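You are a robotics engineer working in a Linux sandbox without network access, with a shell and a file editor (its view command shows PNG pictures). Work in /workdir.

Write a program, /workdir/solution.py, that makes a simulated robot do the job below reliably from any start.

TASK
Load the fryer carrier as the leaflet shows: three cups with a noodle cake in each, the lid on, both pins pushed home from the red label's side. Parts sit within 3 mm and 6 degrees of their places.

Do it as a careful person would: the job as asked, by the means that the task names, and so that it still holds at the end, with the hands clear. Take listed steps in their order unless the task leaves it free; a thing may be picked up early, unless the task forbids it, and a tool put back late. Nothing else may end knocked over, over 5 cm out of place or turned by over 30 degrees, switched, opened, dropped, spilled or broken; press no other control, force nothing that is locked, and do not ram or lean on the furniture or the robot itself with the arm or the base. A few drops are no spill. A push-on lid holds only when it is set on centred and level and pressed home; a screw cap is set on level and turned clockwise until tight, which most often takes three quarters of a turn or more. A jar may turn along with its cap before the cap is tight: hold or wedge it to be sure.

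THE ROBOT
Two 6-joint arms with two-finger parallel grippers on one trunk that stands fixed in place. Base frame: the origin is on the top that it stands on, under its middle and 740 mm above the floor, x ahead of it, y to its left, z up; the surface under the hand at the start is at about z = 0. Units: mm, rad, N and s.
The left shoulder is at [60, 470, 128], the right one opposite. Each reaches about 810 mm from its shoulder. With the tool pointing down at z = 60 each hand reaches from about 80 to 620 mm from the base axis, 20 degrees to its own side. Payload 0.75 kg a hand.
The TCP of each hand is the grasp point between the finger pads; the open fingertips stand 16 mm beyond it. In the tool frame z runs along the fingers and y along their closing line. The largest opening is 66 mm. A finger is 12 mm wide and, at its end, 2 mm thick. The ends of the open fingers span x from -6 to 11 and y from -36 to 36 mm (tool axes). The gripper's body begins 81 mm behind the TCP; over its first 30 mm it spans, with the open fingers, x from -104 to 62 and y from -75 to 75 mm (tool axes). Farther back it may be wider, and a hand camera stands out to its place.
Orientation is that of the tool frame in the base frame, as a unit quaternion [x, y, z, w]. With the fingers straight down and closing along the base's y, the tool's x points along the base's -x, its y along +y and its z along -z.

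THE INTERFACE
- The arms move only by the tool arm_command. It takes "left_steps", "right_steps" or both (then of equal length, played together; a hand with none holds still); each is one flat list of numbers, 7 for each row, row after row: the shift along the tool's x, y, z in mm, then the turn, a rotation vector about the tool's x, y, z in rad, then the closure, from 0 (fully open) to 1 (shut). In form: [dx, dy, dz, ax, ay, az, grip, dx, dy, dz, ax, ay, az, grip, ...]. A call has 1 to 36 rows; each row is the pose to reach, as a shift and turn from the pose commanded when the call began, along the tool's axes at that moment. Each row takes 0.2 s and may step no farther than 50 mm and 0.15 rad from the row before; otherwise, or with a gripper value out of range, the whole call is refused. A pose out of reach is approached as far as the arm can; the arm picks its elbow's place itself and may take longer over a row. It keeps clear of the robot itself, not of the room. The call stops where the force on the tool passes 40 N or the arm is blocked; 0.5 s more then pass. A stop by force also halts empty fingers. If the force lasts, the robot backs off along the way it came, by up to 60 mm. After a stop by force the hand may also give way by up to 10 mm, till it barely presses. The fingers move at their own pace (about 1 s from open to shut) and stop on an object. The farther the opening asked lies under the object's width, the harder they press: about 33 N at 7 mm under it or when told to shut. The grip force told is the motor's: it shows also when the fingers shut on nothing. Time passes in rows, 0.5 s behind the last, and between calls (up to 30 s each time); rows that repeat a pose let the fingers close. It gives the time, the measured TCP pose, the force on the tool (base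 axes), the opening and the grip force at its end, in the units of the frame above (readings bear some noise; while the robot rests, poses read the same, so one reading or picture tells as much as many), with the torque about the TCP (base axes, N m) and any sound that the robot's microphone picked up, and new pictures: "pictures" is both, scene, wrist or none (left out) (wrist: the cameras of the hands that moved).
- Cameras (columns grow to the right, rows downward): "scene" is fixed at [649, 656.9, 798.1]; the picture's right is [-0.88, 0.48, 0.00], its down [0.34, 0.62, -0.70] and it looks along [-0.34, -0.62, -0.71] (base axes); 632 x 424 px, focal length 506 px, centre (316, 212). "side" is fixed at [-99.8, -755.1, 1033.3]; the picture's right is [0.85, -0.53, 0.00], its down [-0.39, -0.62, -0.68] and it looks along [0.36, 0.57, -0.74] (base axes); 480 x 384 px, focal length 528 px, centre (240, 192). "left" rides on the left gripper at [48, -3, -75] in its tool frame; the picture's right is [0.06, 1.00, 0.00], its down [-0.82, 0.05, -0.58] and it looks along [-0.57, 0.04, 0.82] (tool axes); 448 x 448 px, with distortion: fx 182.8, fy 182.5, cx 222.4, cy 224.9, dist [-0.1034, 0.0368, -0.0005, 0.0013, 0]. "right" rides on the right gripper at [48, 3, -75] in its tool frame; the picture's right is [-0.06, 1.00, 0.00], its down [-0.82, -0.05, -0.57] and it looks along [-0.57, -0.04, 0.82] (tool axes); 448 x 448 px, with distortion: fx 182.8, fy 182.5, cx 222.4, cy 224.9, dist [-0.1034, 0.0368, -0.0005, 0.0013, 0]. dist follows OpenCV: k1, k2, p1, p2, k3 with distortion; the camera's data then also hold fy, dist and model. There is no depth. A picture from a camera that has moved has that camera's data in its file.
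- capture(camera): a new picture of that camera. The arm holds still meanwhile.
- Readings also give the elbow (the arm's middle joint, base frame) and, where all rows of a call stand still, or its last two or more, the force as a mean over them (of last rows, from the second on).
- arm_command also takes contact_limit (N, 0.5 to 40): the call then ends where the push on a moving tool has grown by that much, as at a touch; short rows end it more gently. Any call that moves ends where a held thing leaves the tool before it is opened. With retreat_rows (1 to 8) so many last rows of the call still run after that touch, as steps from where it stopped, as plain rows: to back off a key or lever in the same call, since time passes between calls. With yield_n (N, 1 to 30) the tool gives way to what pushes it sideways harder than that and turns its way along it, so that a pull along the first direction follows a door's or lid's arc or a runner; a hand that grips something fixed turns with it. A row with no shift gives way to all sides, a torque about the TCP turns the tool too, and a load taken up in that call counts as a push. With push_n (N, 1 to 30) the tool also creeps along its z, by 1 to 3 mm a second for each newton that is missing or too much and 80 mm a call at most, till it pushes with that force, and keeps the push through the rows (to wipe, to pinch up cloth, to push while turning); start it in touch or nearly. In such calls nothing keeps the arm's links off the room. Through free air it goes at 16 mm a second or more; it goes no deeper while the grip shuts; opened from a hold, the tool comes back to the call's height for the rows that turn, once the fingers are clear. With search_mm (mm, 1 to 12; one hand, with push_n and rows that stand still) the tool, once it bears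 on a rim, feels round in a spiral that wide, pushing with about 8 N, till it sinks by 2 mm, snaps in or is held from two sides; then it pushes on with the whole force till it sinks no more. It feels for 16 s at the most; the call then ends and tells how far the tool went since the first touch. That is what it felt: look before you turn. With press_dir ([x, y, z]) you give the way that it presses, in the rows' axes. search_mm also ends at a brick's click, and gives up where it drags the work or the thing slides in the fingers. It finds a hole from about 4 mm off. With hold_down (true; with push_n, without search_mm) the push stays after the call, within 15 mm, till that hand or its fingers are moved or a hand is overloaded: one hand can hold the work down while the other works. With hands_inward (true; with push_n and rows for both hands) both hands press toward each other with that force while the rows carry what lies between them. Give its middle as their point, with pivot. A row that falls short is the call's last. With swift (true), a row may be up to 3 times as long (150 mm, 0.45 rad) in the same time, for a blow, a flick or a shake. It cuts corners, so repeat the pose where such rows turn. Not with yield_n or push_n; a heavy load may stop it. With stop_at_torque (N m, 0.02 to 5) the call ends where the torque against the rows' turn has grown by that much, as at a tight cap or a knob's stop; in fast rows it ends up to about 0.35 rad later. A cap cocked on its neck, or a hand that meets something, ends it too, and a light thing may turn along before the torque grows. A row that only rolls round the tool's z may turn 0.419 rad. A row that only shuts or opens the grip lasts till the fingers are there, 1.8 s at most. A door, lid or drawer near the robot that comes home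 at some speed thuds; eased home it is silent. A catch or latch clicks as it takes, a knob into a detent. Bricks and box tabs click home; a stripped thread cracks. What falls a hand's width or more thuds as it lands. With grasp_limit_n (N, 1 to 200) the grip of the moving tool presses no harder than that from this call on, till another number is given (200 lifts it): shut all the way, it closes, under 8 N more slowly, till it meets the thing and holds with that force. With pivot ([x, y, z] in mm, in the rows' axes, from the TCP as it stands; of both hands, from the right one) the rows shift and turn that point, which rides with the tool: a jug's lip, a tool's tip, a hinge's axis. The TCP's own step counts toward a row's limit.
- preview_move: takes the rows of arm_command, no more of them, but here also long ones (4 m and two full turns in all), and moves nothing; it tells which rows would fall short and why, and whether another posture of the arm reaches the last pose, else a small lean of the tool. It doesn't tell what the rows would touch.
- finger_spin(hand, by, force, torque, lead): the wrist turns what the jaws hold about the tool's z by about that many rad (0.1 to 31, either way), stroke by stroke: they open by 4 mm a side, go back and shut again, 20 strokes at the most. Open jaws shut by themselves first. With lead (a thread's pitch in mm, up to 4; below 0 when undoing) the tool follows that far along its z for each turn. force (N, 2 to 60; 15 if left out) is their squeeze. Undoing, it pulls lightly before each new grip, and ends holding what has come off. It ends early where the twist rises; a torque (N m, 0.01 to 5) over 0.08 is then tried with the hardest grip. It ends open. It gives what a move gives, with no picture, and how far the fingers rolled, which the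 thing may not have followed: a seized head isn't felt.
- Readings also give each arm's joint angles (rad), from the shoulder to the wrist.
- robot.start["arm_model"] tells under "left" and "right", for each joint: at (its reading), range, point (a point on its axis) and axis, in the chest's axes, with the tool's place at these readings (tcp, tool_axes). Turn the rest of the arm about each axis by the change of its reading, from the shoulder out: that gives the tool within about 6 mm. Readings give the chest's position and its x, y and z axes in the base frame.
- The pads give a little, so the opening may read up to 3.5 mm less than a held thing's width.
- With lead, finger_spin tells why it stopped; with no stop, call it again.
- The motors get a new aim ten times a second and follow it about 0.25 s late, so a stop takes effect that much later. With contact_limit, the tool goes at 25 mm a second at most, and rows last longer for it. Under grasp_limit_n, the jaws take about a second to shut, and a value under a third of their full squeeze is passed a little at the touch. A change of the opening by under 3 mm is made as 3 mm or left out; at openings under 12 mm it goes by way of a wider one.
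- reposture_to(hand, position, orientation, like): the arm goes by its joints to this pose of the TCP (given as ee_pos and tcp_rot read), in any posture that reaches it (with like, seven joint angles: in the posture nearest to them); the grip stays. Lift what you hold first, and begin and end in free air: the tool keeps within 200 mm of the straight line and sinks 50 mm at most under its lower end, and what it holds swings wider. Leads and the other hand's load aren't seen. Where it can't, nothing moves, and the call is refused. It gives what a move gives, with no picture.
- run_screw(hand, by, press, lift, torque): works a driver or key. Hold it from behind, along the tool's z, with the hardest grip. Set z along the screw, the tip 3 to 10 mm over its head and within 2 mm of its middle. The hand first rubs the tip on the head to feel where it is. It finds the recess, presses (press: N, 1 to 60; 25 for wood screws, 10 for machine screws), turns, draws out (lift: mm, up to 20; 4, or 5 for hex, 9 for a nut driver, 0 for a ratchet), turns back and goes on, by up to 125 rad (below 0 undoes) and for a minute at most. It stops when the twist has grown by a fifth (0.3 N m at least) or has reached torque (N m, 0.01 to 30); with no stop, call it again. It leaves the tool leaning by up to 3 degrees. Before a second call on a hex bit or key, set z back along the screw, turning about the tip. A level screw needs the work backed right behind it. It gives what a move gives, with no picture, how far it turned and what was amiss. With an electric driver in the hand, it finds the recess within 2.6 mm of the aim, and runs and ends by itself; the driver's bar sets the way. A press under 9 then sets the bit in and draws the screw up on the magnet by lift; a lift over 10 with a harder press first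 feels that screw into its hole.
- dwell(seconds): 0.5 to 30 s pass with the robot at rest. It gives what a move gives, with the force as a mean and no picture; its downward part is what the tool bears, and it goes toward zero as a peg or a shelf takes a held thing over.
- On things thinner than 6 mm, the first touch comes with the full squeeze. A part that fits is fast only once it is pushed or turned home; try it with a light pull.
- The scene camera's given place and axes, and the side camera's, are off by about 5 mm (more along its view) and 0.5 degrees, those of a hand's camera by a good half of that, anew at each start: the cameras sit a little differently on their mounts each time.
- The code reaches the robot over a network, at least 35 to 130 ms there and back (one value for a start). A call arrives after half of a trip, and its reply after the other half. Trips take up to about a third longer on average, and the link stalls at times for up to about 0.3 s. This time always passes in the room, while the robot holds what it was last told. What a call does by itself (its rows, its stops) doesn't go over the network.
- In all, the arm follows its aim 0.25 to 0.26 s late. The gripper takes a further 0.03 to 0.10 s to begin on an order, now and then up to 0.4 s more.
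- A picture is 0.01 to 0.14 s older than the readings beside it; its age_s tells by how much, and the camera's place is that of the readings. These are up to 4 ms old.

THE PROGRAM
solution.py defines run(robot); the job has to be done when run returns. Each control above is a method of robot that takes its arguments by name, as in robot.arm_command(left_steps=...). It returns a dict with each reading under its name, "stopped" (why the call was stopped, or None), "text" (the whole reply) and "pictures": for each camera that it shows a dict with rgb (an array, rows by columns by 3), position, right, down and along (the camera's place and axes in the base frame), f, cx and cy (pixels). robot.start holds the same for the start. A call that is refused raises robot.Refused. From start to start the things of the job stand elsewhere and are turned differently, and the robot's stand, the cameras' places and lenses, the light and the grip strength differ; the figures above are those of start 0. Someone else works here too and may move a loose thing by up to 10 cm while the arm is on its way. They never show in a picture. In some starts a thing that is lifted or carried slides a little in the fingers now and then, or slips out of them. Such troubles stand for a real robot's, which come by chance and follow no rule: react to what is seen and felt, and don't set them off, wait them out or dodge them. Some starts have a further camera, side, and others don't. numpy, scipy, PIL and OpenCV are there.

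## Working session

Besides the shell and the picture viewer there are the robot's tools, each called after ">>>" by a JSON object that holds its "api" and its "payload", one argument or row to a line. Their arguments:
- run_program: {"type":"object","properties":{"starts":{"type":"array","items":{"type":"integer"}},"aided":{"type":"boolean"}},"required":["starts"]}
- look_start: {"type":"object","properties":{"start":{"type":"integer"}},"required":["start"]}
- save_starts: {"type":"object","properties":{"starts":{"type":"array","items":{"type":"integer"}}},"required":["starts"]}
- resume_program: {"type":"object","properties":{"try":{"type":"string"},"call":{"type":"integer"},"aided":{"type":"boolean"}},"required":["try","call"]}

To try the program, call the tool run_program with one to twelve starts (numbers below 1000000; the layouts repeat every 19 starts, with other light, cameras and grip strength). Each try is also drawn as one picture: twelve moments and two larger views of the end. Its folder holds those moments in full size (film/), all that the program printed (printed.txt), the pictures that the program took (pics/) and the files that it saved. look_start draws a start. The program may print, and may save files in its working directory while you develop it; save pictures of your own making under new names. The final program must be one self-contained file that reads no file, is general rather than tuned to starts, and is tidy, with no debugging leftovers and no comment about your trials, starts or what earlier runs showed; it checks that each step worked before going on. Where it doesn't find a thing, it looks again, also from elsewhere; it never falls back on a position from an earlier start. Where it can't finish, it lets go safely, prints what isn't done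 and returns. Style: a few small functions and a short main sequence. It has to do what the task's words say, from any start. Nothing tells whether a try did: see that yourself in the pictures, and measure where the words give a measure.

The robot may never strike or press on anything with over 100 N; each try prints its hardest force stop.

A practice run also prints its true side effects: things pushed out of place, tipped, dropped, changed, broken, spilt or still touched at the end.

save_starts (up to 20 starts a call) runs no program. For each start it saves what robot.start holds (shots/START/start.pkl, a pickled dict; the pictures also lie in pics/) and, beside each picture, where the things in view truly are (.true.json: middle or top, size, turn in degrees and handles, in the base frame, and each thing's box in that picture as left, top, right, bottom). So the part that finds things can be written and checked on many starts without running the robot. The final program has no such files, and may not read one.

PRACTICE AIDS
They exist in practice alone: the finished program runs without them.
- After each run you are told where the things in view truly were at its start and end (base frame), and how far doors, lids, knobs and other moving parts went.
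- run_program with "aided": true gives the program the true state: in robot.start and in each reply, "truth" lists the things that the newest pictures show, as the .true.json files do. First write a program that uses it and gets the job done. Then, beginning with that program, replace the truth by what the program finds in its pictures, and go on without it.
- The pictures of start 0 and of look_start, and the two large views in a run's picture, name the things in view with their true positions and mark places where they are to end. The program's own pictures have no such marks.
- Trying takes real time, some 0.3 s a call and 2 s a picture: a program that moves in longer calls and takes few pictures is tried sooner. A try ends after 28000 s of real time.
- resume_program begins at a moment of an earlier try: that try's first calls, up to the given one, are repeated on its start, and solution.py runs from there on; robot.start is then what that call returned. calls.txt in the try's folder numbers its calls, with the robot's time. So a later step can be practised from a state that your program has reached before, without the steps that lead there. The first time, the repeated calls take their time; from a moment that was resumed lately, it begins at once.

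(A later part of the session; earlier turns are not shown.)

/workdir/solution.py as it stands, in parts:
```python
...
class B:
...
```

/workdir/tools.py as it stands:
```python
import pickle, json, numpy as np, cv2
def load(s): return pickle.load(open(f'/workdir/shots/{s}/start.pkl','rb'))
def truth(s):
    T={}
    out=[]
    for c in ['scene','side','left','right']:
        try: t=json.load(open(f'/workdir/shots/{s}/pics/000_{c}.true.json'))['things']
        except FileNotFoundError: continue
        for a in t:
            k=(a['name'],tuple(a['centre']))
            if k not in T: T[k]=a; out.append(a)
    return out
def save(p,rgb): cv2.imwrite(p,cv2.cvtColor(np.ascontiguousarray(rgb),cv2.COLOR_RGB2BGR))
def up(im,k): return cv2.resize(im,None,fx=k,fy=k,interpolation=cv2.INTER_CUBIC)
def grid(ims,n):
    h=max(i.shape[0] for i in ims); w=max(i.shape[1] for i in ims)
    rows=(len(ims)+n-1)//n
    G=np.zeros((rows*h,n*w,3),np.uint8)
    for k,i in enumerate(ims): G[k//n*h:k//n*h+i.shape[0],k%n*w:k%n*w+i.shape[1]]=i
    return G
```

>>> {"api": "run_program", "payload": {
  "starts": [0],
  "aided": true
}}

```text
start 0: the program ran to its end; ended at 94 s after 60 calls; force stops 0; side effects: none; picture: runs/003_start0/film.png
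truly, at the start (base frame, mm): fryer carrier middle [364.0, 50.0, 43.0], turned -90.0 degrees; perforated steel cup middle [294.0, 276.0, 23.0], turned -109.0 degrees; small noodle cake middle [247.0, -193.0, 22.0], turned -97.0 degrees; perforated steel cup middle [254.0, 415.0, 23.0], turned -97.0 degrees; small noodle cake middle [302.0, -275.0, 22.0], turned -57.0 degrees; perforated steel cup middle [194.0, 26.0, 23.0], turned -5.0 degrees; small noodle cake middle [376.0, -208.0, 22.0], turned -17.0 degrees; carrier lid middle [541.0, 280.0, 16.0], turned 165.0 degrees; brass locking pin middle [188.0, 247.0, 9.0], turned -64.0 degrees; brass locking pin middle [169.0, 172.0, 9.0], turned 120.0 degrees; white cake dish middle [307.0, -237.0, 8.0], turned -97.0 degrees; leaflet middle [610.0, -162.0, 133.0], turned -87.0 degrees
truly, at the end (base frame, mm): fryer carrier middle [364.0, 50.0, 43.0], turned -90.0 degrees; perforated steel cup middle [294.0, 276.0, 23.0], turned -109.0 degrees; small noodle cake middle [247.0, -193.0, 22.0], turned -97.0 degrees; perforated steel cup middle [254.0, 415.0, 23.0], turned -97.0 degrees; small noodle cake middle [302.0, -275.0, 22.0], turned -57.0 degrees; perforated steel cup middle [194.0, 26.0, 23.0], turned -5.0 degrees; small noodle cake middle [376.0, -208.0, 22.0], turned -17.0 degrees; carrier lid middle [541.0, 280.0, 16.0], turned 165.0 degrees; brass locking pin middle [188.0, 247.0, 9.0], turned -64.0 degrees; brass locking pin middle [169.0, 172.0, 9.0], turned 120.0 degrees; leaflet middle [610.0, -162.0, 133.0], turned -87.0 degrees; white cake dish middle [307.0, -237.0, 8.0], turned -97.0 degrees
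0.49  1.09 -0.51] None [12.7, -5.2, -2.1]
left [440 305  60] err [-1.3 -1.  -0.6] [0.   0.   0.41] None [13.5, -5.1, 0.0]
left [450 305 200] err [-4.2  2.  -3.6] [-0.11  0.34 -0.34] None [4.8, -2.3, -2.4]
left [450 305 200] err [0.3 0.7 6.6] [-0.46 -1.15  0.23] None [-7.1, 3.8, -6.6]
left [400 100 200] err [-1.4  0.9  6.2] [ 0.27 -0.39 -0.19] None [-8.8, 12.4, -6.3]
left [400 100 200] err [ 0.1 -1.2  2.6] [ 0.07 -0.51  0.25] None [-4.9, 5.4, 0.9]
left [300 470 250] err [ 3.9 -1.5 -6.8] [-0.69  0.46  0.11] None [6.9, -0.7, 1.6]
right [ 300 -237  200] err [-2.8 -5.  -0.2] [-0.23 -0.57  0.11] None [-6.8, -7.7, -4.0]
right [ 300 -237  200] err [ 1.4  1.3 -0.2] [-0.46 -0.46  0.23] None [-6.5, -8.1, -5.9]
right [ 247 -193  110] err [2.4 3.  6.3] [ 0.46 -0.23 -0.23] None [1.6, 0.4, 4.4]
right [ 247 -193  110] err [-1.   1.3 -1.4] [ 0.46 -0.11 -0.11] None [1.9, 0.8, 6.0]
right [ 247 -193   70] err [-1.5  0.1  1.1] [-0.23  0.23 -0.23] None [0.4, 0.7, 5.0]
right [ 247 -193   70] err [ 0.4  0.8 -1.8] [0.23 0.   0.34] None [0.1, 2.5, 4.9]
right [290 -60 140] err [-0.1 -5.3 -5.8] [-0.69  0.23  0.34] None [-7.1, -14.1, -4.1]
right [290 -60 140] err [0.1 0.5 0.3] [-0.11 -0.23 -0.46] None [-6.7, -15.4, -3.9]
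right [240 -60 110] err [  3.1   3.6 -12.3] [-1.83  1.03  0.  ] None [6.9, 15.4, 0.1]
right [240 -60 110] err [-1.5 -0.5 -0.4] [ 0.34 -0.11 -0.11] None [6.5, 14.6, 0.7]
right [ 290 -110  120] err [-2.3  1.1  0.7] [ 0.32  0.16 -0.16] None [8.4, 13.6, 1.0]
right [ 290 -110  120] err [-0.4 -0.4  0.5] [ 0.08 -0.08  0.4 ] None [2.0, 5.6, -2.6]
right [ 400 -160  220] err [-1.9 -1.7  0.7] [0.21 0.2  0.53] None [-2.5, -3.7, -6.5]
right [ 400 -160  220] err [ 0.3 -1.5  5.8] [ 0.84 -0.27 -0.49] None [-5.6, -7.6, -5.7]
time_s: 94.1
left_ee_pos: [303.5, 469.4, 243.2]
left_tcp_rot: [-0.002, 1.0, -0.006, -0.005]
left_force: [7.2, -0.3, 0.5]
left_wrist_torque: [-0.03, -0.3, 0.02]
left_finger_gap: 66.1
left_finger_force: 0.0
left_joint angles: [-0.007, -0.374, 0.0, 1.897, 0.012, 1.628, -0.003]
left_elbow: [5.9, 470.0, 428.9]
right_ee_pos: [400.3, -161.5, 225.8]
right_tcp_rot: [0.006, 0.965, 0.006, 0.261]
right_force: [-5.6, -7.6, -5.7]
right_wrist_torque: [0.26, -0.02, 0.1]
right_finger_gap: 66.1
right_finger_force: 0.0
right_joint angles: [0.908, 0.103, 0.0, 1.541, -0.436, 1.182, 1.021]
right_elbow: [115.0, -399.1, 420.0]
right joints allow a turn about the tool's z of: [1.92, -4.014]
chest position: [0.1, -0.1, 127.9]
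chest axes: [[1.0, 0.0, 0.0], [0.0, 1.0, 0.0], [0.0, 0.0, 1.0]]
```

```bash
cd /workdir; ls runs/003_start0 runs/003_start0/pics | tr '\n' ' '; head -40 runs/003_start0/printed.txt; head -5 runs/003_start0/calls.txt
python3 -c "
from tools import *
L=pickle.load(open('runs/003_start0/log.pkl','rb'))
P=[(h,r['pictures'][h]) for h,_,r in L[1:] if r['pictures']]
print(len(P))
save('v/a.png',grid([up(p['rgb'][:300],2) for h,p in P[:6]],2))
save('v/b.png',grid([up(p['rgb'][:300],2) for h,p in P[6:12]],2))
save('v/c.png',grid([up(p['rgb'][:300],2) for h,p in [P[i] for i in (13,14,17,18,19,24)]],2))
"
```

```text
runs/003_start0: calls.txt film film.png log.pkl pics printed.txt solution.py  runs/003_start0/pics: 000_left.json 000_left.png 000_right.json 000_right.png 000_scene.json 000_scene.png 000_side.json 000_side.png 003_left.json 003_left.png 006_left.json 006_left.png 008_left.json 008_left.png 011_left.json 011_left.png 013_left.json 013_left.png 015_left.json 015_left.png 018_left.json 018_left.png 021_left.json 021_left.png 023_left.json 023_left.png 026_left.json 026_left.png 028_left.json 028_left.png 031_left.json 031_left.png 033_left.json 033_left.png 036_left.json 036_left.png 038_left.json 038_left.png 041_left.json 041_left.png 044_left.json 044_left.png 046_left.json 046_left.png 049_left.json 049_left.png 051_left.json 051_left.png 054_left.json 054_left.png 056_left.json 056_left.png 060_right.json 060_right.png 063_right.json 063_right.png 065_right.json 065_right.png 068_right.json 068_right.png 070_right.json 070_right.png 073_right.json 073_right.png 075_right.json 075_right.png /workdir/runs/003_start0 3.13.15 (main, Aug  5 2026, 12:25:43) [GCC 15.3.0] ['Refused', 'start']
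right [ 300 -470  250] err [ 0.9  0.8 -0.4] [0.34 0.69 0.  ] None [9.2, 0.5, 6.1]
time_s: 2.8
left_ee_pos: [281.8, 68.0, 279.8]
left_tcp_rot: [0.0, 1.0, 0.008, -0.004]
left_force: [-4.9, 10.4, -8.6]
left_wrist_torque: [-0.3, -0.12, -0.04]
left_finger_gap: 66.1
left_finger_force: 0.1
left_joint angles: [1.066, 0.442, 0.0, 0.77, 0.0, 1.95, 1.066]
left_elbow: [148.0, 310.8, 374.1]
right_ee_pos: [300.9, -469.2, 249.6]
right_tcp_rot: [0.0, 1.0, 0.003, -0.006]
right_force: [9.2, 0.5, 6.1]
right_wrist_torque: [-0.07, 0.27, -0.04]
right_finger_gap: 66.1
right_finger_force: 0.1
right_joint angles: [-0.003, -0.38, 0.0, 1.883, 0.007, 1.653, -0.003]
right_elbow: [4.2, -470.1, 428.9]
right joints allow a turn about the tool's z of: [2.967, -2.967]
chest position: [0.1, -0.1, 127.9]
chest axes: [[1.0, 0.0, 0.0], [0.0, 1.0, 0.0], [0.0, 0.0, 1.0]]
['stopped', 'text', 'time_s', 'left_ee_pos', 'left_tcp_rot', 'left_force', 'left_wrist_torque', 'left_finger_gap', 'left_finger_force', 'left_joint angles', 'left_elbow', 'right_ee_pos', 'right_tcp_rot', 'right_force', 'right_wrist_torque', 'right_finger_gap', 'right_finger_force', 'right_joint angles', 'right_elbow', "right joints allow a turn about the tool's z of", 'chest position', 'chest axes', 'truth', 'pictures']
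left [250  50 200] err [ 3.2 -1.4 -8.6] [1.15 0.46 0.11] None [9.6, -17.3, 4.7]
left [250  50 200] err [ 0.1 -0.2 -0.8] [ 0.   -0.11  0.  ] None [8.9, -16.7, 6.0]
left [290  50 160] err [-2.6  0.  19.5] [-2.06 -1.03  0.  ] None [0.7, -2.8, 5.8]
left [290  50 160] err [-0.5  0.1 -0.7] [-0.23  0.23  0.11] None [0.5, -2.0, 5.7]
left [330  50 130] err [-2.6  2.4 -6.6] [1.03 0.57 0.  ] None [-8.9, 13.6, -3.0]
left [330  50 130] err [ 0.9 -0.5 -2.9] [0.23 0.   0.  ] None [-9.4, 12.8, -3.3]
left [240  50 110] err [ 2.8 -1.  -9.5] [ 1.03  0.23 -0.34] None [6.0, -14.2, 0.5]
left [240  50 110] err [ 0.1 -0.9 -0.4] [-0.34  0.    0.23] None [5.8, -11.9, -0.9]
left [240 160 100] err [-0.2 -0.1  4.7] [-0.57 -0.23  0.  ] None [5.6, -10.4, 0.2]
left [240 160 100] err [0.1 0.3 4. ] [-0.57 -0.11  0.  ] None [2.5, -5.6, 0.2]
left [240 160 100] err [ 0.7  0.2 -4.5] [0.79 0.66 0.14] None [3.9, -11.2, -0.1]
left [240 160 100] err [ 0.  -0.1  0.2] [ 0.02 -0.51 -0.11] None [4.4, -10.7, -1.1]
left [290 160 120] err [-3.3  1.7  5.4] [-1.13 -0.65 -0.  ] None [-6.6, 9.7, -3.7]
left [290 160 120] err [-0.3 -0.1  0.6] [-0.08  0.24 -0.  ] None [-6.7, 9.1, -3.4]
left [290 230 120] err [ 1.5 -3.6 -4. ] [ 0.73  1.05 -0.16] None [8.2, -9.3, 1.5]
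left [290 230 120] err [-0.2  1.7 -0.4] [ 0.   -0.32 -0.32] None [7.0, -9.7, 2.0]
left [290 160 120] err [-0.5  3.9  5.4] [-0.46 -0.69  0.11] None [-5.9, 8.4, -1.2]
1 2.8 s arm_command
2 4.2 s arm_command
3 5.2 s arm_command
4 6.4 s arm_command
5 7.4 s arm_command
29
```

View /workdir/v/a.png

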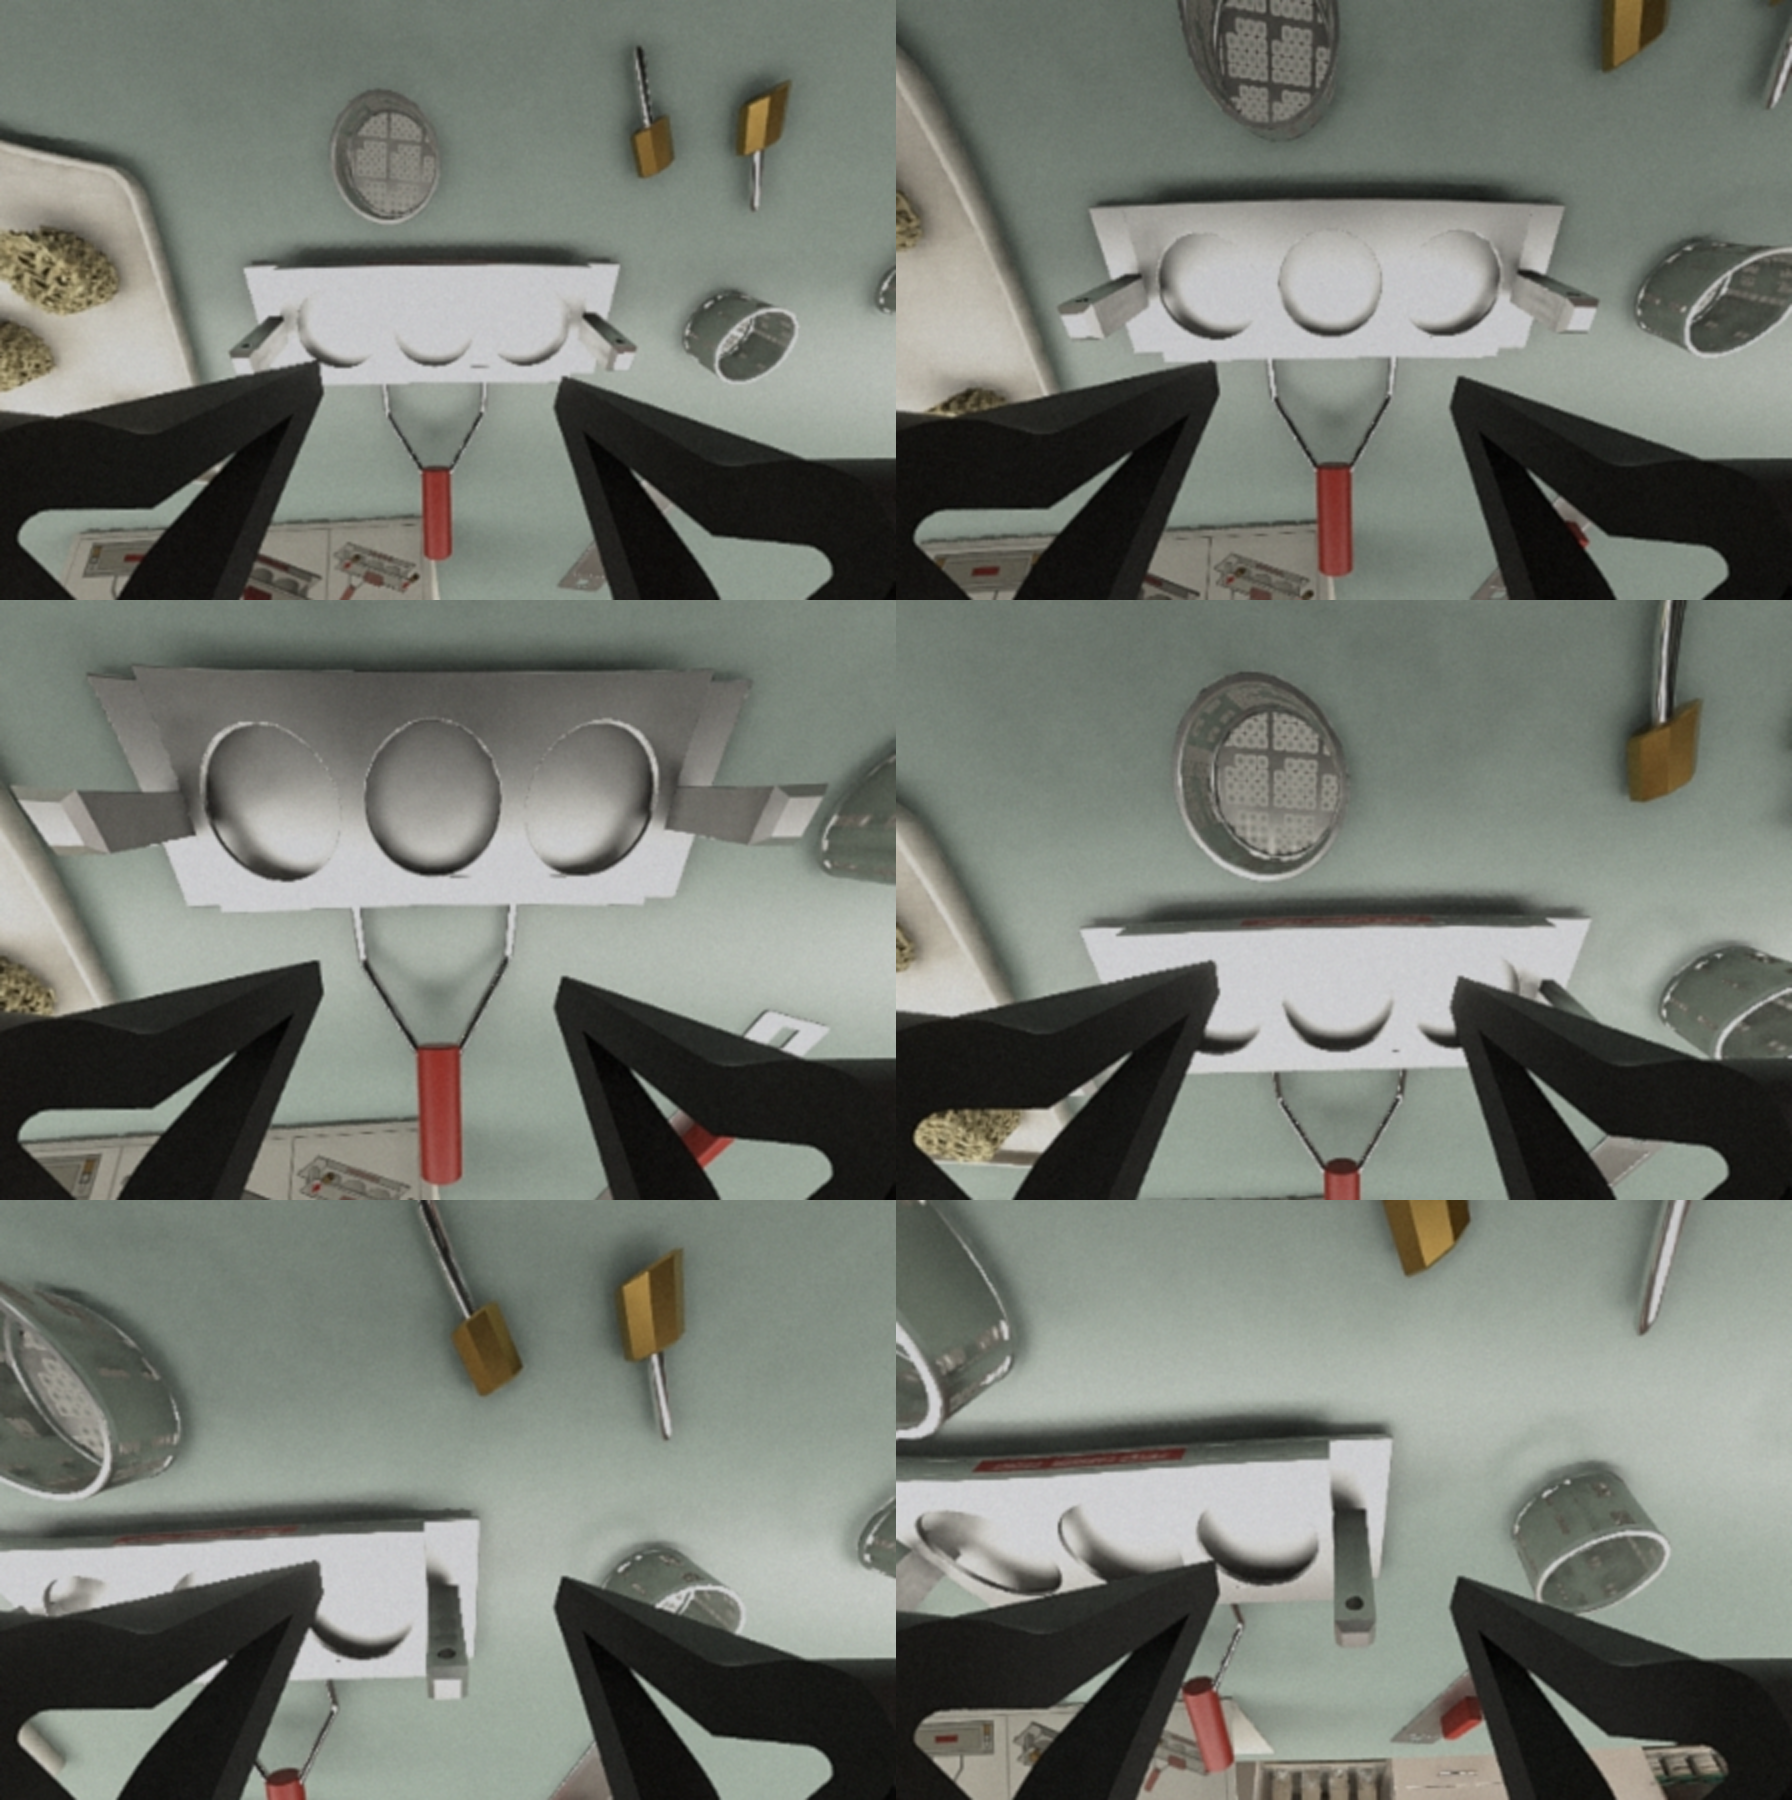

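View /workdir/v/b.png

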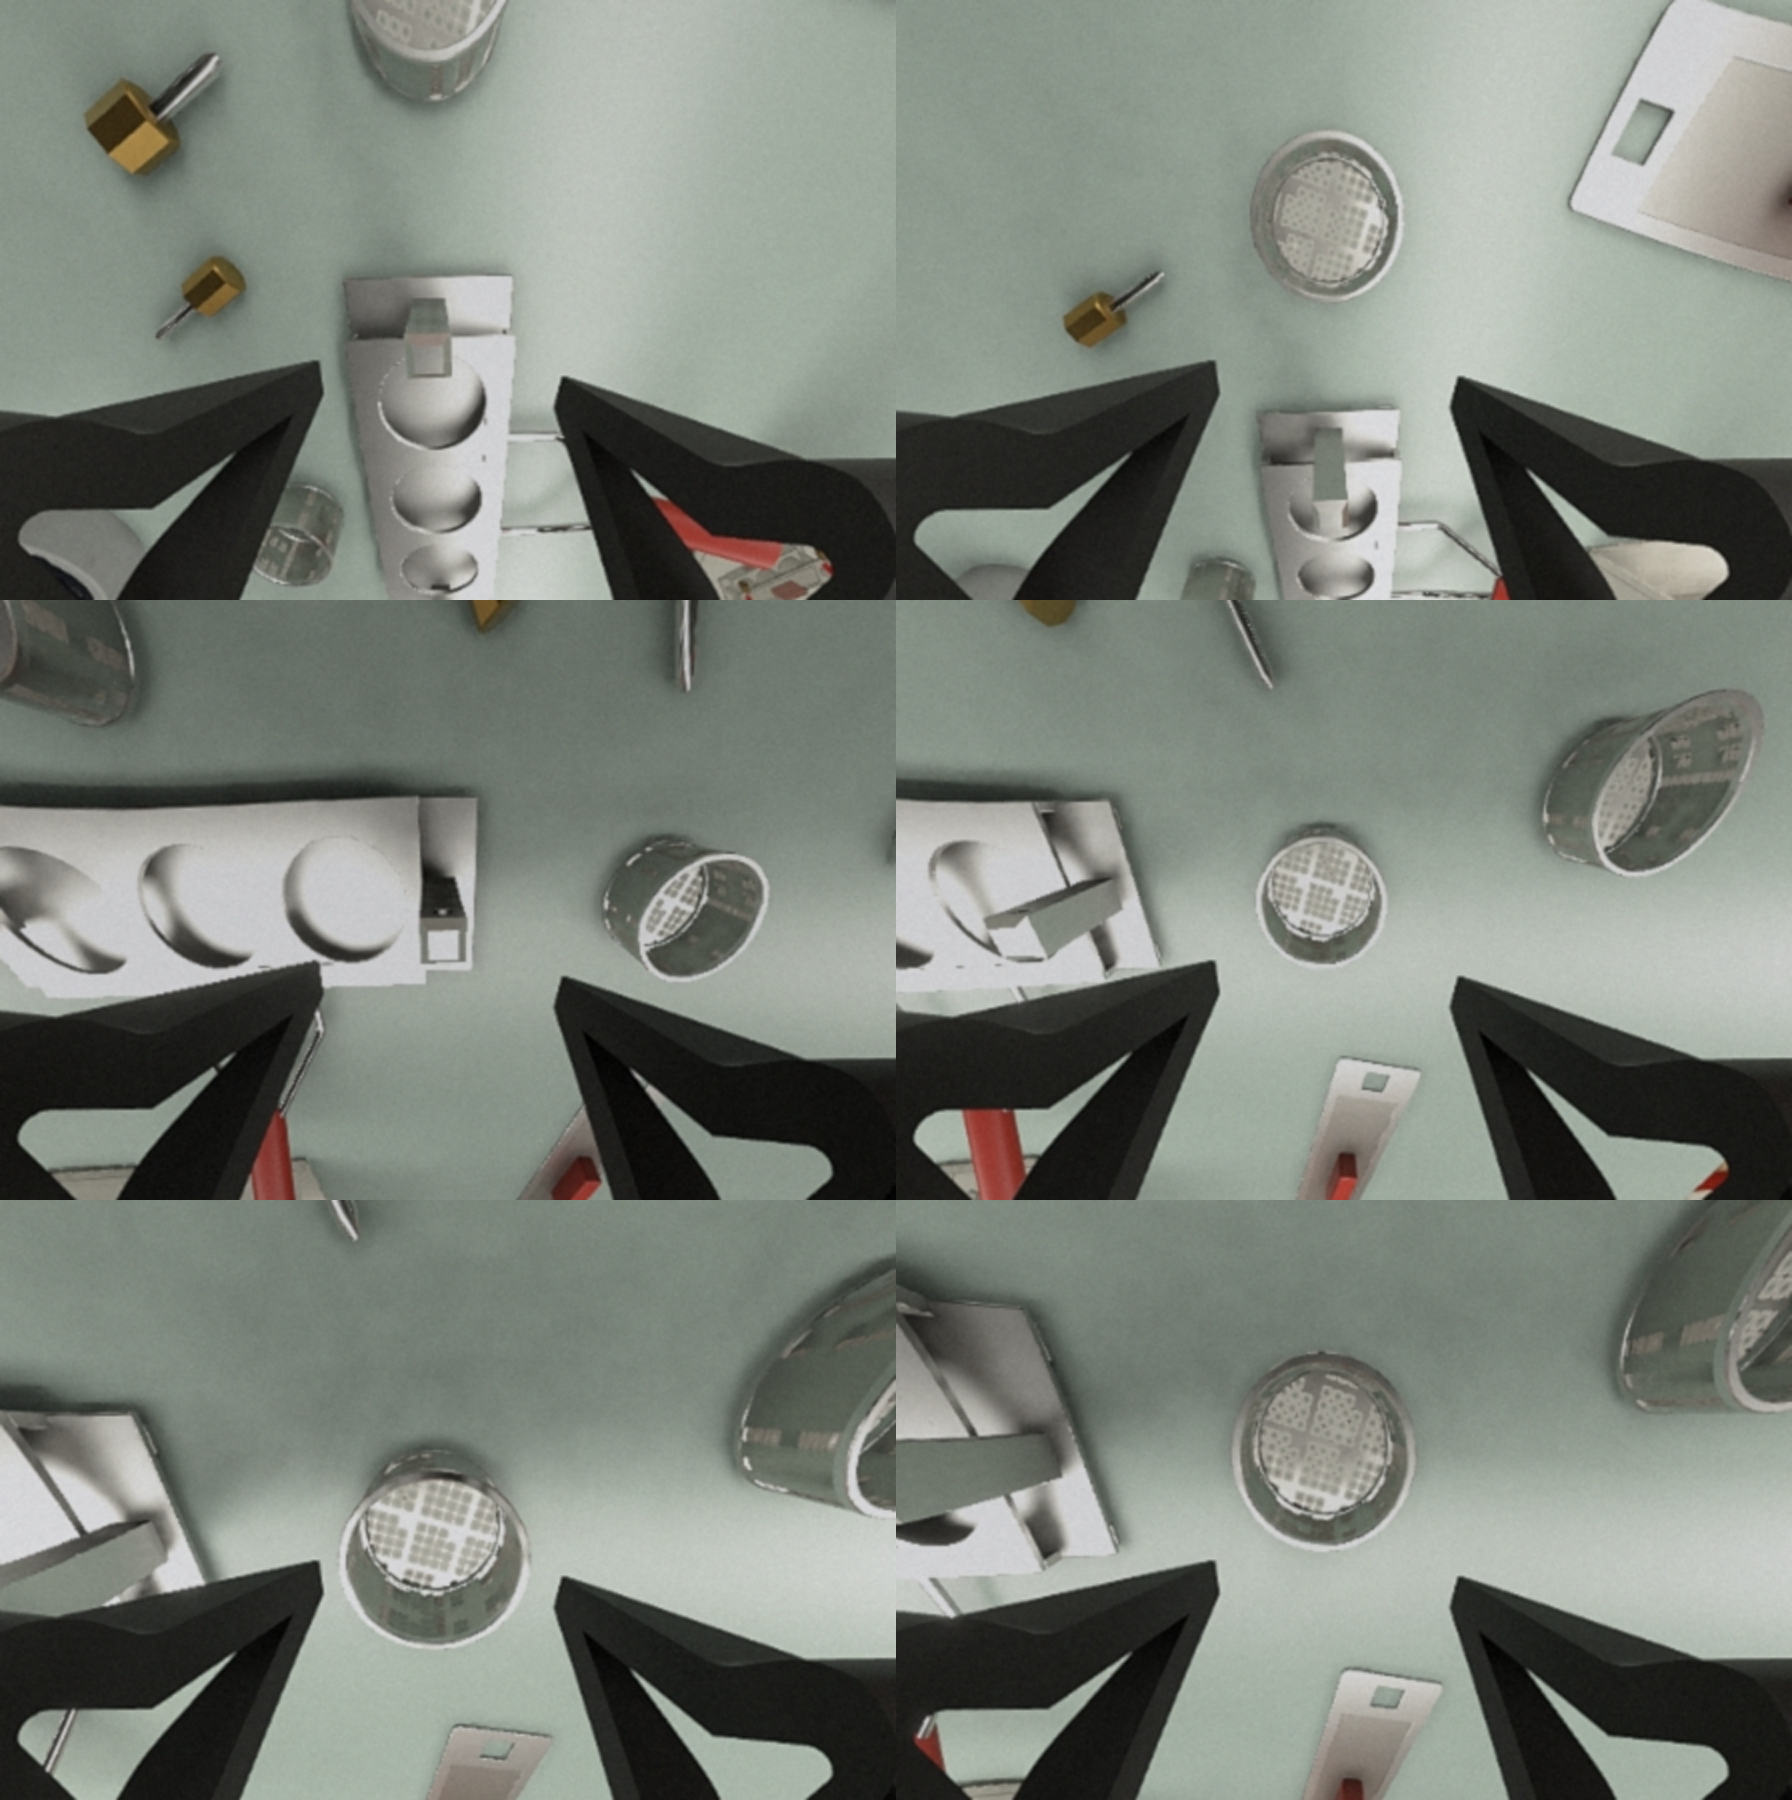

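View /workdir/v/c.png

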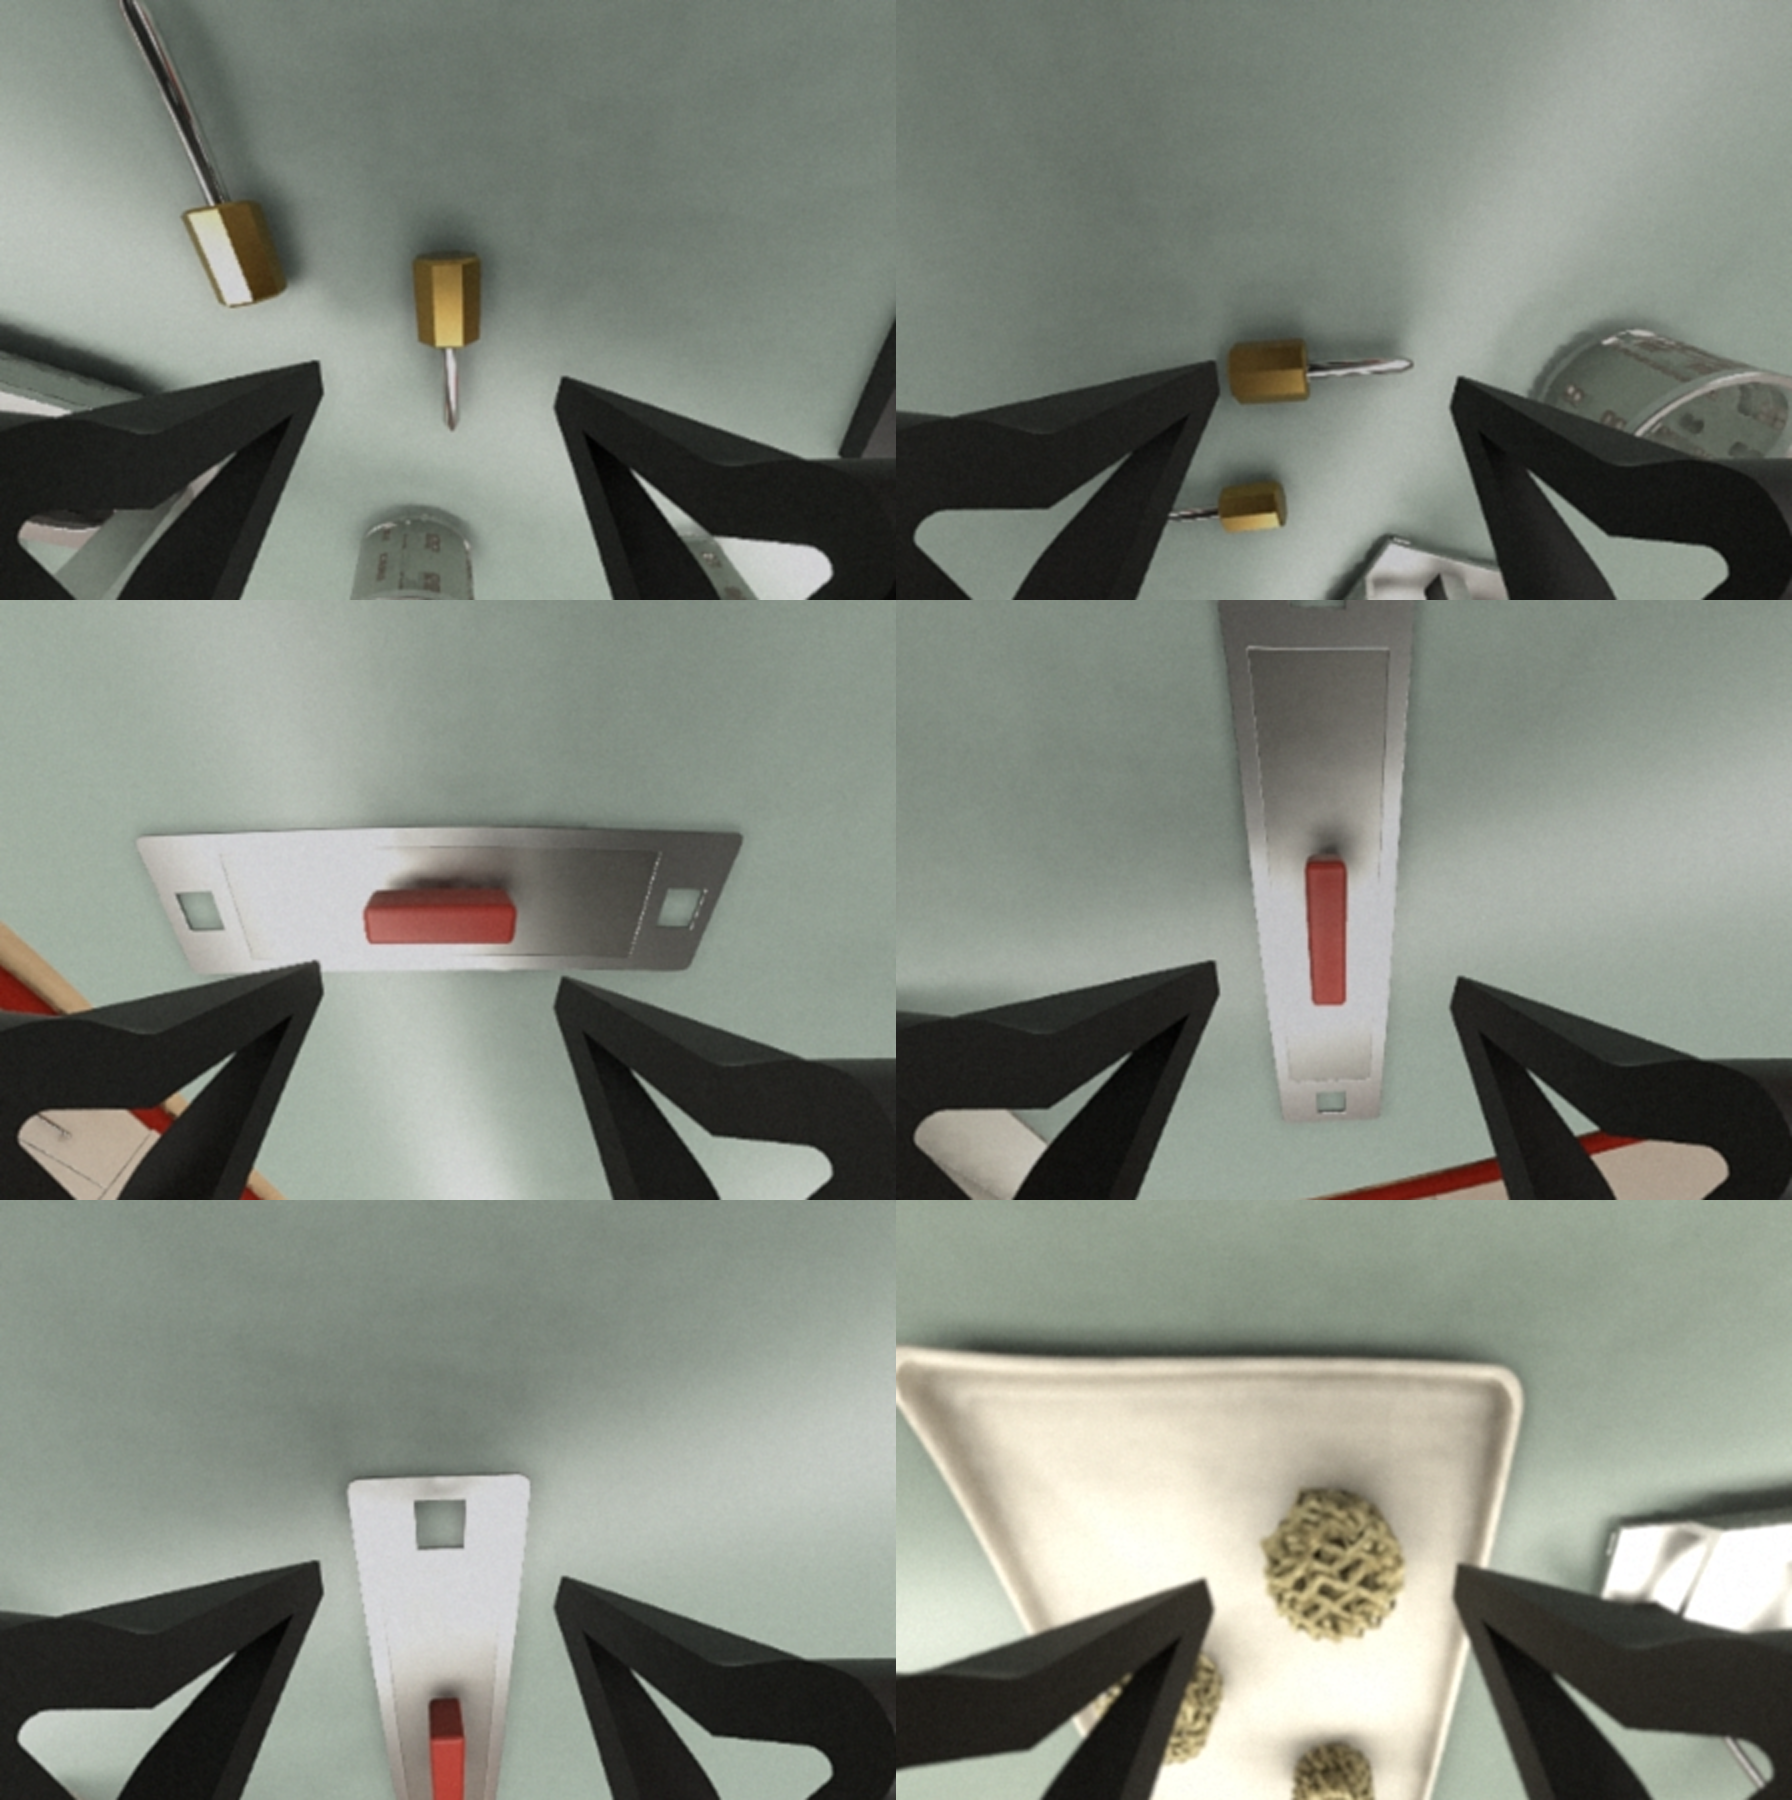

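```bash
cd /workdir; cat > kin.py <<'E'
import numpy as np, pickle
from scipy.spatial.transform import Rotation as Rot
J=[0,1,3,4,5,6]
def rot(v): return Rot.from_rotvec(v).as_matrix()
def frame(p,R=np.eye(3)):
    T=np.eye(4); T[:3,:3]=R; T[:3,3]=p; return T
def rpose(r,h): return frame(r[h+'_ee_pos'],Rot.from_quat(r[h+'_tcp_rot']).as_matrix())
def diff(A,B): return np.r_[A[:3,3]-B[:3,3],Rot.from_matrix(A[:3,:3]@B[:3,:3].T).as_rotvec()]
class Kin:
    def __init__(s,start,h):
        m=start['arm_model'][h]; c=np.array([0,0,128.])
        s.at=np.array(m['at'])[J]; s.pt=np.array(m['point'])[J]+c; s.ax=np.array(m['axis'])[J]; s.ax/=np.linalg.norm(s.ax,axis=1)[:,None]
        s.T0=frame(np.array(m['tcp'])+c,Rot.from_matrix(np.array(m['tool_axes']).T).as_matrix())
    def fk(s,q,jac=False):
        T=np.eye(4); A=[];P=[]
        for a,p,d in zip(s.ax,s.pt,q-s.at):
            A.append(T[:3,:3]@a); P.append(T[:3,:3]@p+T[:3,3]); R=rot(a*d); T=T@frame(p-R@p,R)
        T=T@s.T0
        if jac: A=np.array(A); return T,np.vstack([np.cross(A,T[:3,3]-np.array(P)).T,A.T])
        return T
    def ik(s,T,q):
        q=q.copy()
        for _ in range(20):
            A,Jm=s.fk(q,True); q+=np.clip(np.linalg.solve(Jm,diff(T,A)),-.3,.3)
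        return q
def campose(p): return frame(p['position'],Rot.from_matrix(np.array([p['right'],p['down'],p['along']]).T).as_matrix())
def project(p,X):
    x,y=X[...,0]/X[...,2],X[...,1]/X[...,2]
    k1,k2,p1,p2,_=p.get('dist',np.zeros(5)); r=x*x+y*y; g=1+k1*r+k2*r*r
    return np.stack([p['f']*(x*g+2*p1*x*y+p2*(r+2*x*x))+p['cx'],p.get('fy',p['f'])*(y*g+p1*(r+2*y*y)+2*p2*x*y)+p['cy']],-1)
def app(T,X): return X@T[:3,:3].T+T[:3,3]
inv=np.linalg.inv
E
cat > a1.py <<'E'
from kin import *
np.set_printoptions(precision=1,suppress=True,linewidth=200)
L=pickle.load(open('runs/003_start0/log.pkl','rb'))
st=L[0][2]
for h in ['left']:
    K=Kin(st,h); C=rpose(st,h); C[:3,:3]=np.diag([-1.,1,-1]); qp=np.array(st[h+'_joint angles'])[J]
    for hh,a,r in L[1:]:
        if hh!=h: continue
        C=C@frame(a[2],rot(a[3])); q=np.array(r[h+'_joint angles'])[J]
        T,Jm=K.fk(q,True); qc=K.ik(C,q); e=diff(rpose(r,h),T)
        tau=Jm.T@np.r_[np.array(r[h+'_force'])/1000,r[h+'_wrist_torque']]
        print(e[:3],'dq',np.round((q-qp)*1000).astype(int),'lag',(qc-q)*1000,'tau',tau); qp=q
        if r['pictures']: pass
print(inv(rpose(st,'left'))@campose(st['pictures']['left']))
E
python3 a1.py
```

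```text
[-0.3 -0.4  0.5] dq [  75  -56  391   -2 -328   77] lag [  4.7 -33.2  20.8   2.1 -28.6   1.9] tau [-0.7 -0.7 -4.9 -0.2 -3.7 -0. ]
[ 0.2 -0.3 -0.2] dq [  6 -28  15   0 -11   2] lag [  3.4 -32.   18.6   2.9 -25.2   2.6] tau [-0.6 -1.1 -5.  -0.3 -3.4 -0. ]
[-0.3  0.1  0.2] dq [-74  35  13   5 -87 -72] lag [ -0.6   6.7  20.7   2.7 -25.9  -3.9] tau [ 0.3 -2.3 -2.1  0.1 -0.3  0. ]
[-0.3 -0.1  0.2] dq [-5 36 10  2 -7 -3] lag [  0.4  10.7  11.9  -0.8 -19.8  -4.9] tau [ 0.2 -2.4 -1.9  0.  -0.1  0. ]
[ 0.  -0.2 -0.1] dq [-66  96 -38  -7 -36 -70] lag [ -2.1   8.4  -6.2   0.5 -19.9  -4.9] tau [0.  1.9 5.  0.1 3.5 0. ]
[0.3 0.1 0.5] dq [ -2   2 -14   0  -6  -2] lag [ -2.4   0.4  -4.3   1.9 -16.3  -5.4] tau [0.5 1.8 4.7 0.2 3.3 0. ]
[-0.3  0.1  0.1] dq [ 162 -120  286   -1 -152  159] lag [  1.6 -27.5  11.3   1.7 -21.4   1.9] tau [ 0.1 -0.4 -4.2  0.1 -2.8 -0. ]
[ 0.1  0.6 -0.5] dq [  4 -27   9   6  -5   9] lag [  0.8 -28.3  13.6  -0.8 -18.1   1.2] tau [-0.2  0.1 -3.5 -0.3 -2.7 -0.1]
[-0.2  0.3 -0.2] dq [-122 -308  462    0 -159 -124] lag [  0.  -12.5  11.5   1.1 -21.   -2.7] tau [ 0.1 -0.2 -3.7  0.1 -2.2  0. ]
[-0.3 -0.  -0.3] dq [-2  0  2  0 -1 -2] lag [  2.3   0.4   9.7  -0.6 -22.5   0.3] tau [ 0.2 -0.3 -2.1  0.1 -1.3  0. ]
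[-0.1 -0.  -0. ] dq [ 178  -41  127 -387 -147  374] lag [  7.5 -14.3  14.8 -17.7 -25.8  21.6] tau [ 0.7 -0.1 -3.6 -0.2 -2.   0. ]
[ 0.1 -0.2  0.1] dq [  9 -19  11 -17  -9  17] lag [  4.2 -11.6  10.3 -10.1 -20.9  14.5] tau [ 0.5  0.2 -3.4 -0.3 -2.1  0. ]
[-0.4 -0.  -0.6] dq [ -294   101  -269   403   232 -2066] lag [-2.1 14.5 -6.4  3.7 -9.7 -8.3] tau [-0.2  1.1  4.2 -0.1  2.1 -0. ]
[-0.2  0.4 -0.5] dq [ -3  30 -23   1  16  -7] lag [ -1.8  14.5  -5.3  -0.2 -11.1  -3.1] tau [-0.1  1.1  4.  -0.   2.   0. ]
[-0.2 -0.4  0.1] dq [-124 -136  194    0  -36 -126] lag [ -1.5 -13.6  15.4  -4.2 -27.4   0.6] tau [ 0.1 -0.3 -3.9  0.2 -2.1  0.1]
[-0.2 -0.1  0.5] dq [ -2 -33  28  -8 -18  -2] lag [ -1.  -10.5   9.3  -1.  -23.2   5.7] tau [ 0.5 -0.5 -3.9  0.4 -2.1  0. ]
[-0.   0.6  0.1] dq [ 124  146 -206    2   47 1702] lag [  1.   14.8  -6.7  -0.2 -15.5   5. ] tau [-0.1  0.7  3.6  0.   2.3 -0. ]
[-0.5  0.1 -0.1] dq [  0  25 -16   5   2   3] lag [  3.5  14.6  -5.7  -0.  -13.7   0.7] tau [-0.   1.2  4.2 -0.   2.   0. ]
[-0.2  0.1 -0.3] dq [-228 -243  283    1  -23 -235] lag [ -4.2  -8.7   7.9  -2.3 -17.8  -7.5] tau [ 0.1 -0.2 -3.5  0.2 -1.9  0. ]
[0.1 0.2 0. ] dq [-16 -26   9  -3   2 -19] lag [  2.1  -7.5   7.9  -2.4 -17.1   2.8] tau [-0.2 -0.4 -3.8 -0.  -2.3 -0. ]
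[-0.3  0.  -0.2] dq [   2   63  113   -2 -197    7] lag [  6.9  26.1  11.3  -1.1 -30.2   7.4] tau [-0.  -1.3 -1.5 -0.   0.   0. ]
[-0.1 -0.   0.2] dq [  5  30  11   2 -19   1] lag [  4.5  27.2   5.    1.2 -24.1   8.8] tau [-0.2 -1.5 -1.7 -0.3 -0.  -0.1]
[0.  0.3 0.2] dq [-45  26 -88   2  71 -45] lag [ -3.3  26.2 -19.1   0.1  -6.2   2.6] tau [0.1 1.  3.9 0.1 1.8 0. ]
[0.1 0.1 0.3] dq [-11   7 -33   3  26  -7] lag [  1.1  20.9 -12.3  -3.5 -15.    5.3] tau [ 0.2  1.2  3.5  0.   1.5 -0. ]
[-0.5  0.1  0.5] dq [ 401 -204  204   -8   -1  857] lag [  6.   -5.5   8.3  -2.3 -13.1   7.1] tau [-0.2 -0.4 -3.8 -0.1 -2.5  0. ]
[-0.   0.4  0.3] dq [ 16 -28  14   3  10  16] lag [ -0.7  -6.6   9.6  -0.6 -16.5  -2. ] tau [ 0.  -0.3 -3.6 -0.  -2.2 -0. ]
[ 0.2 -0.2  0.7] dq [  -5   85  100    3 -204   -7] lag [ -0.1  24.1   9.5  -2.2 -31.9  -4.3] tau [ 0.2 -1.3 -2.1  0.1 -0.3 -0. ]
[ 0.2 -0.1  0.4] dq [ -2  30   5  -1 -21  -6] lag [  2.5  23.1   6.8  -3.1 -23.8   1.3] tau [ 0.  -1.1 -1.2  0.1  0.2  0. ]
[-0.2  0.2 -0.1] dq [    4     0     0    -7     9 -1553] lag [  2.5  20.8   4.2   1.3 -23.3  -8.8] tau [-0.2 -0.5 -0.8 -0.  -0.1  0.1]
[ 0.4 -0.1  0.6] dq [  3   0   2   2   0 -12] lag [ -1.4  17.3  -1.4   3.8 -22.6  -7.5] tau [ 0.   0.5  2.4 -0.   1.2 -0. ]
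[-0.1 -0.  -0. ] dq [  -3 -133 -143    3  286   -5] lag [ -3.2  -1.8  -3.    4.4 -18.1  -4. ] tau [ 0.3  1.6  1.6  0.1 -0.4 -0. ]
[ 0.3 -0.   0.2] dq [  0 -14  -9   2   9   7] lag [ -3.4  -4.3  -0.3   1.  -24.1  -5.9] tau [-0.1  2.1  2.   0.  -0.2  0. ]
[ 0.2 -0.   0. ] dq [ -676   843 -1298    21   439  1742] lag [ -0.4  13.5 -17.   -4.3  -7.1   4.8] tau [ 0.1  2.7  5.5  0.1  3.8 -0. ]
[0.  0.4 0.2] dq [ -1  25 -21 -18   7   6] lag [  1.6   2.4   2.1  -8.7 -16.1   7.8] tau [ 0.1  2.5  5.3  0.1  3.7 -0. ]
[ 0.3  0.4 -0.2] dq [   0    1  185   -2 -193    0] lag [  2.8   7.2   8.2  -9.5 -19.3   9.4] tau [-0.3 -2.4 -2.3 -0.1 -0.7  0. ]
[-0.   0.1 -0.4] dq [  1   0  24  -5 -16   4] lag [  4.9   5.4   0.6  -7.6 -12.6   8.3] tau [-0.7 -2.  -2.7 -0.2 -1.2 -0. ]
[ 0.1 -0.4 -0.4] dq [    2     0    -7    -1    12 -1562] lag [  4.    4.3  -2.3  -3.5 -15.2  -0.8] tau [ 0.1  1.8  4.3 -0.   2.8 -0. ]
[ 0.2 -0.2 -0.4] dq [  0   0   0   3   0 -12] lag [  2.8   3.3  -5.3  -3.6 -16.    0.5] tau [0.4 1.  2.7 0.1 2.1 0. ]
[0.3 0.2 0.6] dq [  30 -268  616    0 -331   24] lag [  4.6 -26.8  13.2  -3.5 -25.8  12.4] tau [-0.   0.  -3.9 -0.1 -2.5 -0.1]
[-0.   0.3 -0.1] dq [  7 -34  21   0  -9  23] lag [  1.2 -25.1  11.   -3.5 -24.1   2. ] tau [-0.3 -0.7 -4.5 -0.1 -2.6  0. ]
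[-0.2 -0.2  0.2] dq [ -16  -97 -333    3  434  232] lag [  5.  -23.3  -6.2  -5.4 -12.9  10.8] tau [ 0.1  1.5 -0.3  0.1 -0.9 -0. ]
[ 0.1  0.1 -0.3] dq [  0  -4 -30  -1   7  10] lag [ 7.5 -6.8 -5.9 -8.7 -7.3  9.4] tau [-0.3  1.9  3.3 -0.1  1.3 -0. ]
[-0.   0.1  0.5] dq [ 544  140 -159 -295 -164  562] lag [  1.9   8.3  -5.1 -10.  -13.9  13.5] tau [-0.9  1.7  4.7  0.4  3.   0. ]
[-0.1 -0.3  0.5] dq [ 0 10 -3 -2 -5 11] lag [ -2.6   5.5   5.9  -0.3 -23.5   5.6] tau [-0.1 -0.7  1.3  0.1  1.7 -0. ]
[-0.   0.1 -0.4] dq [-945 -728  682  307  257 -976] lag [  3.9 -13.1  15.7  -3.8 -16.2   3. ] tau [ 0.1  0.1 -2.1  0.2 -1.7  0. ]
[[  0.1  -0.8  -0.6  47.2]
 [  1.    0.    0.   -2.1]
 [ -0.   -0.6   0.8 -75.9]
 [  0.    0.    0.    1. ]]
```

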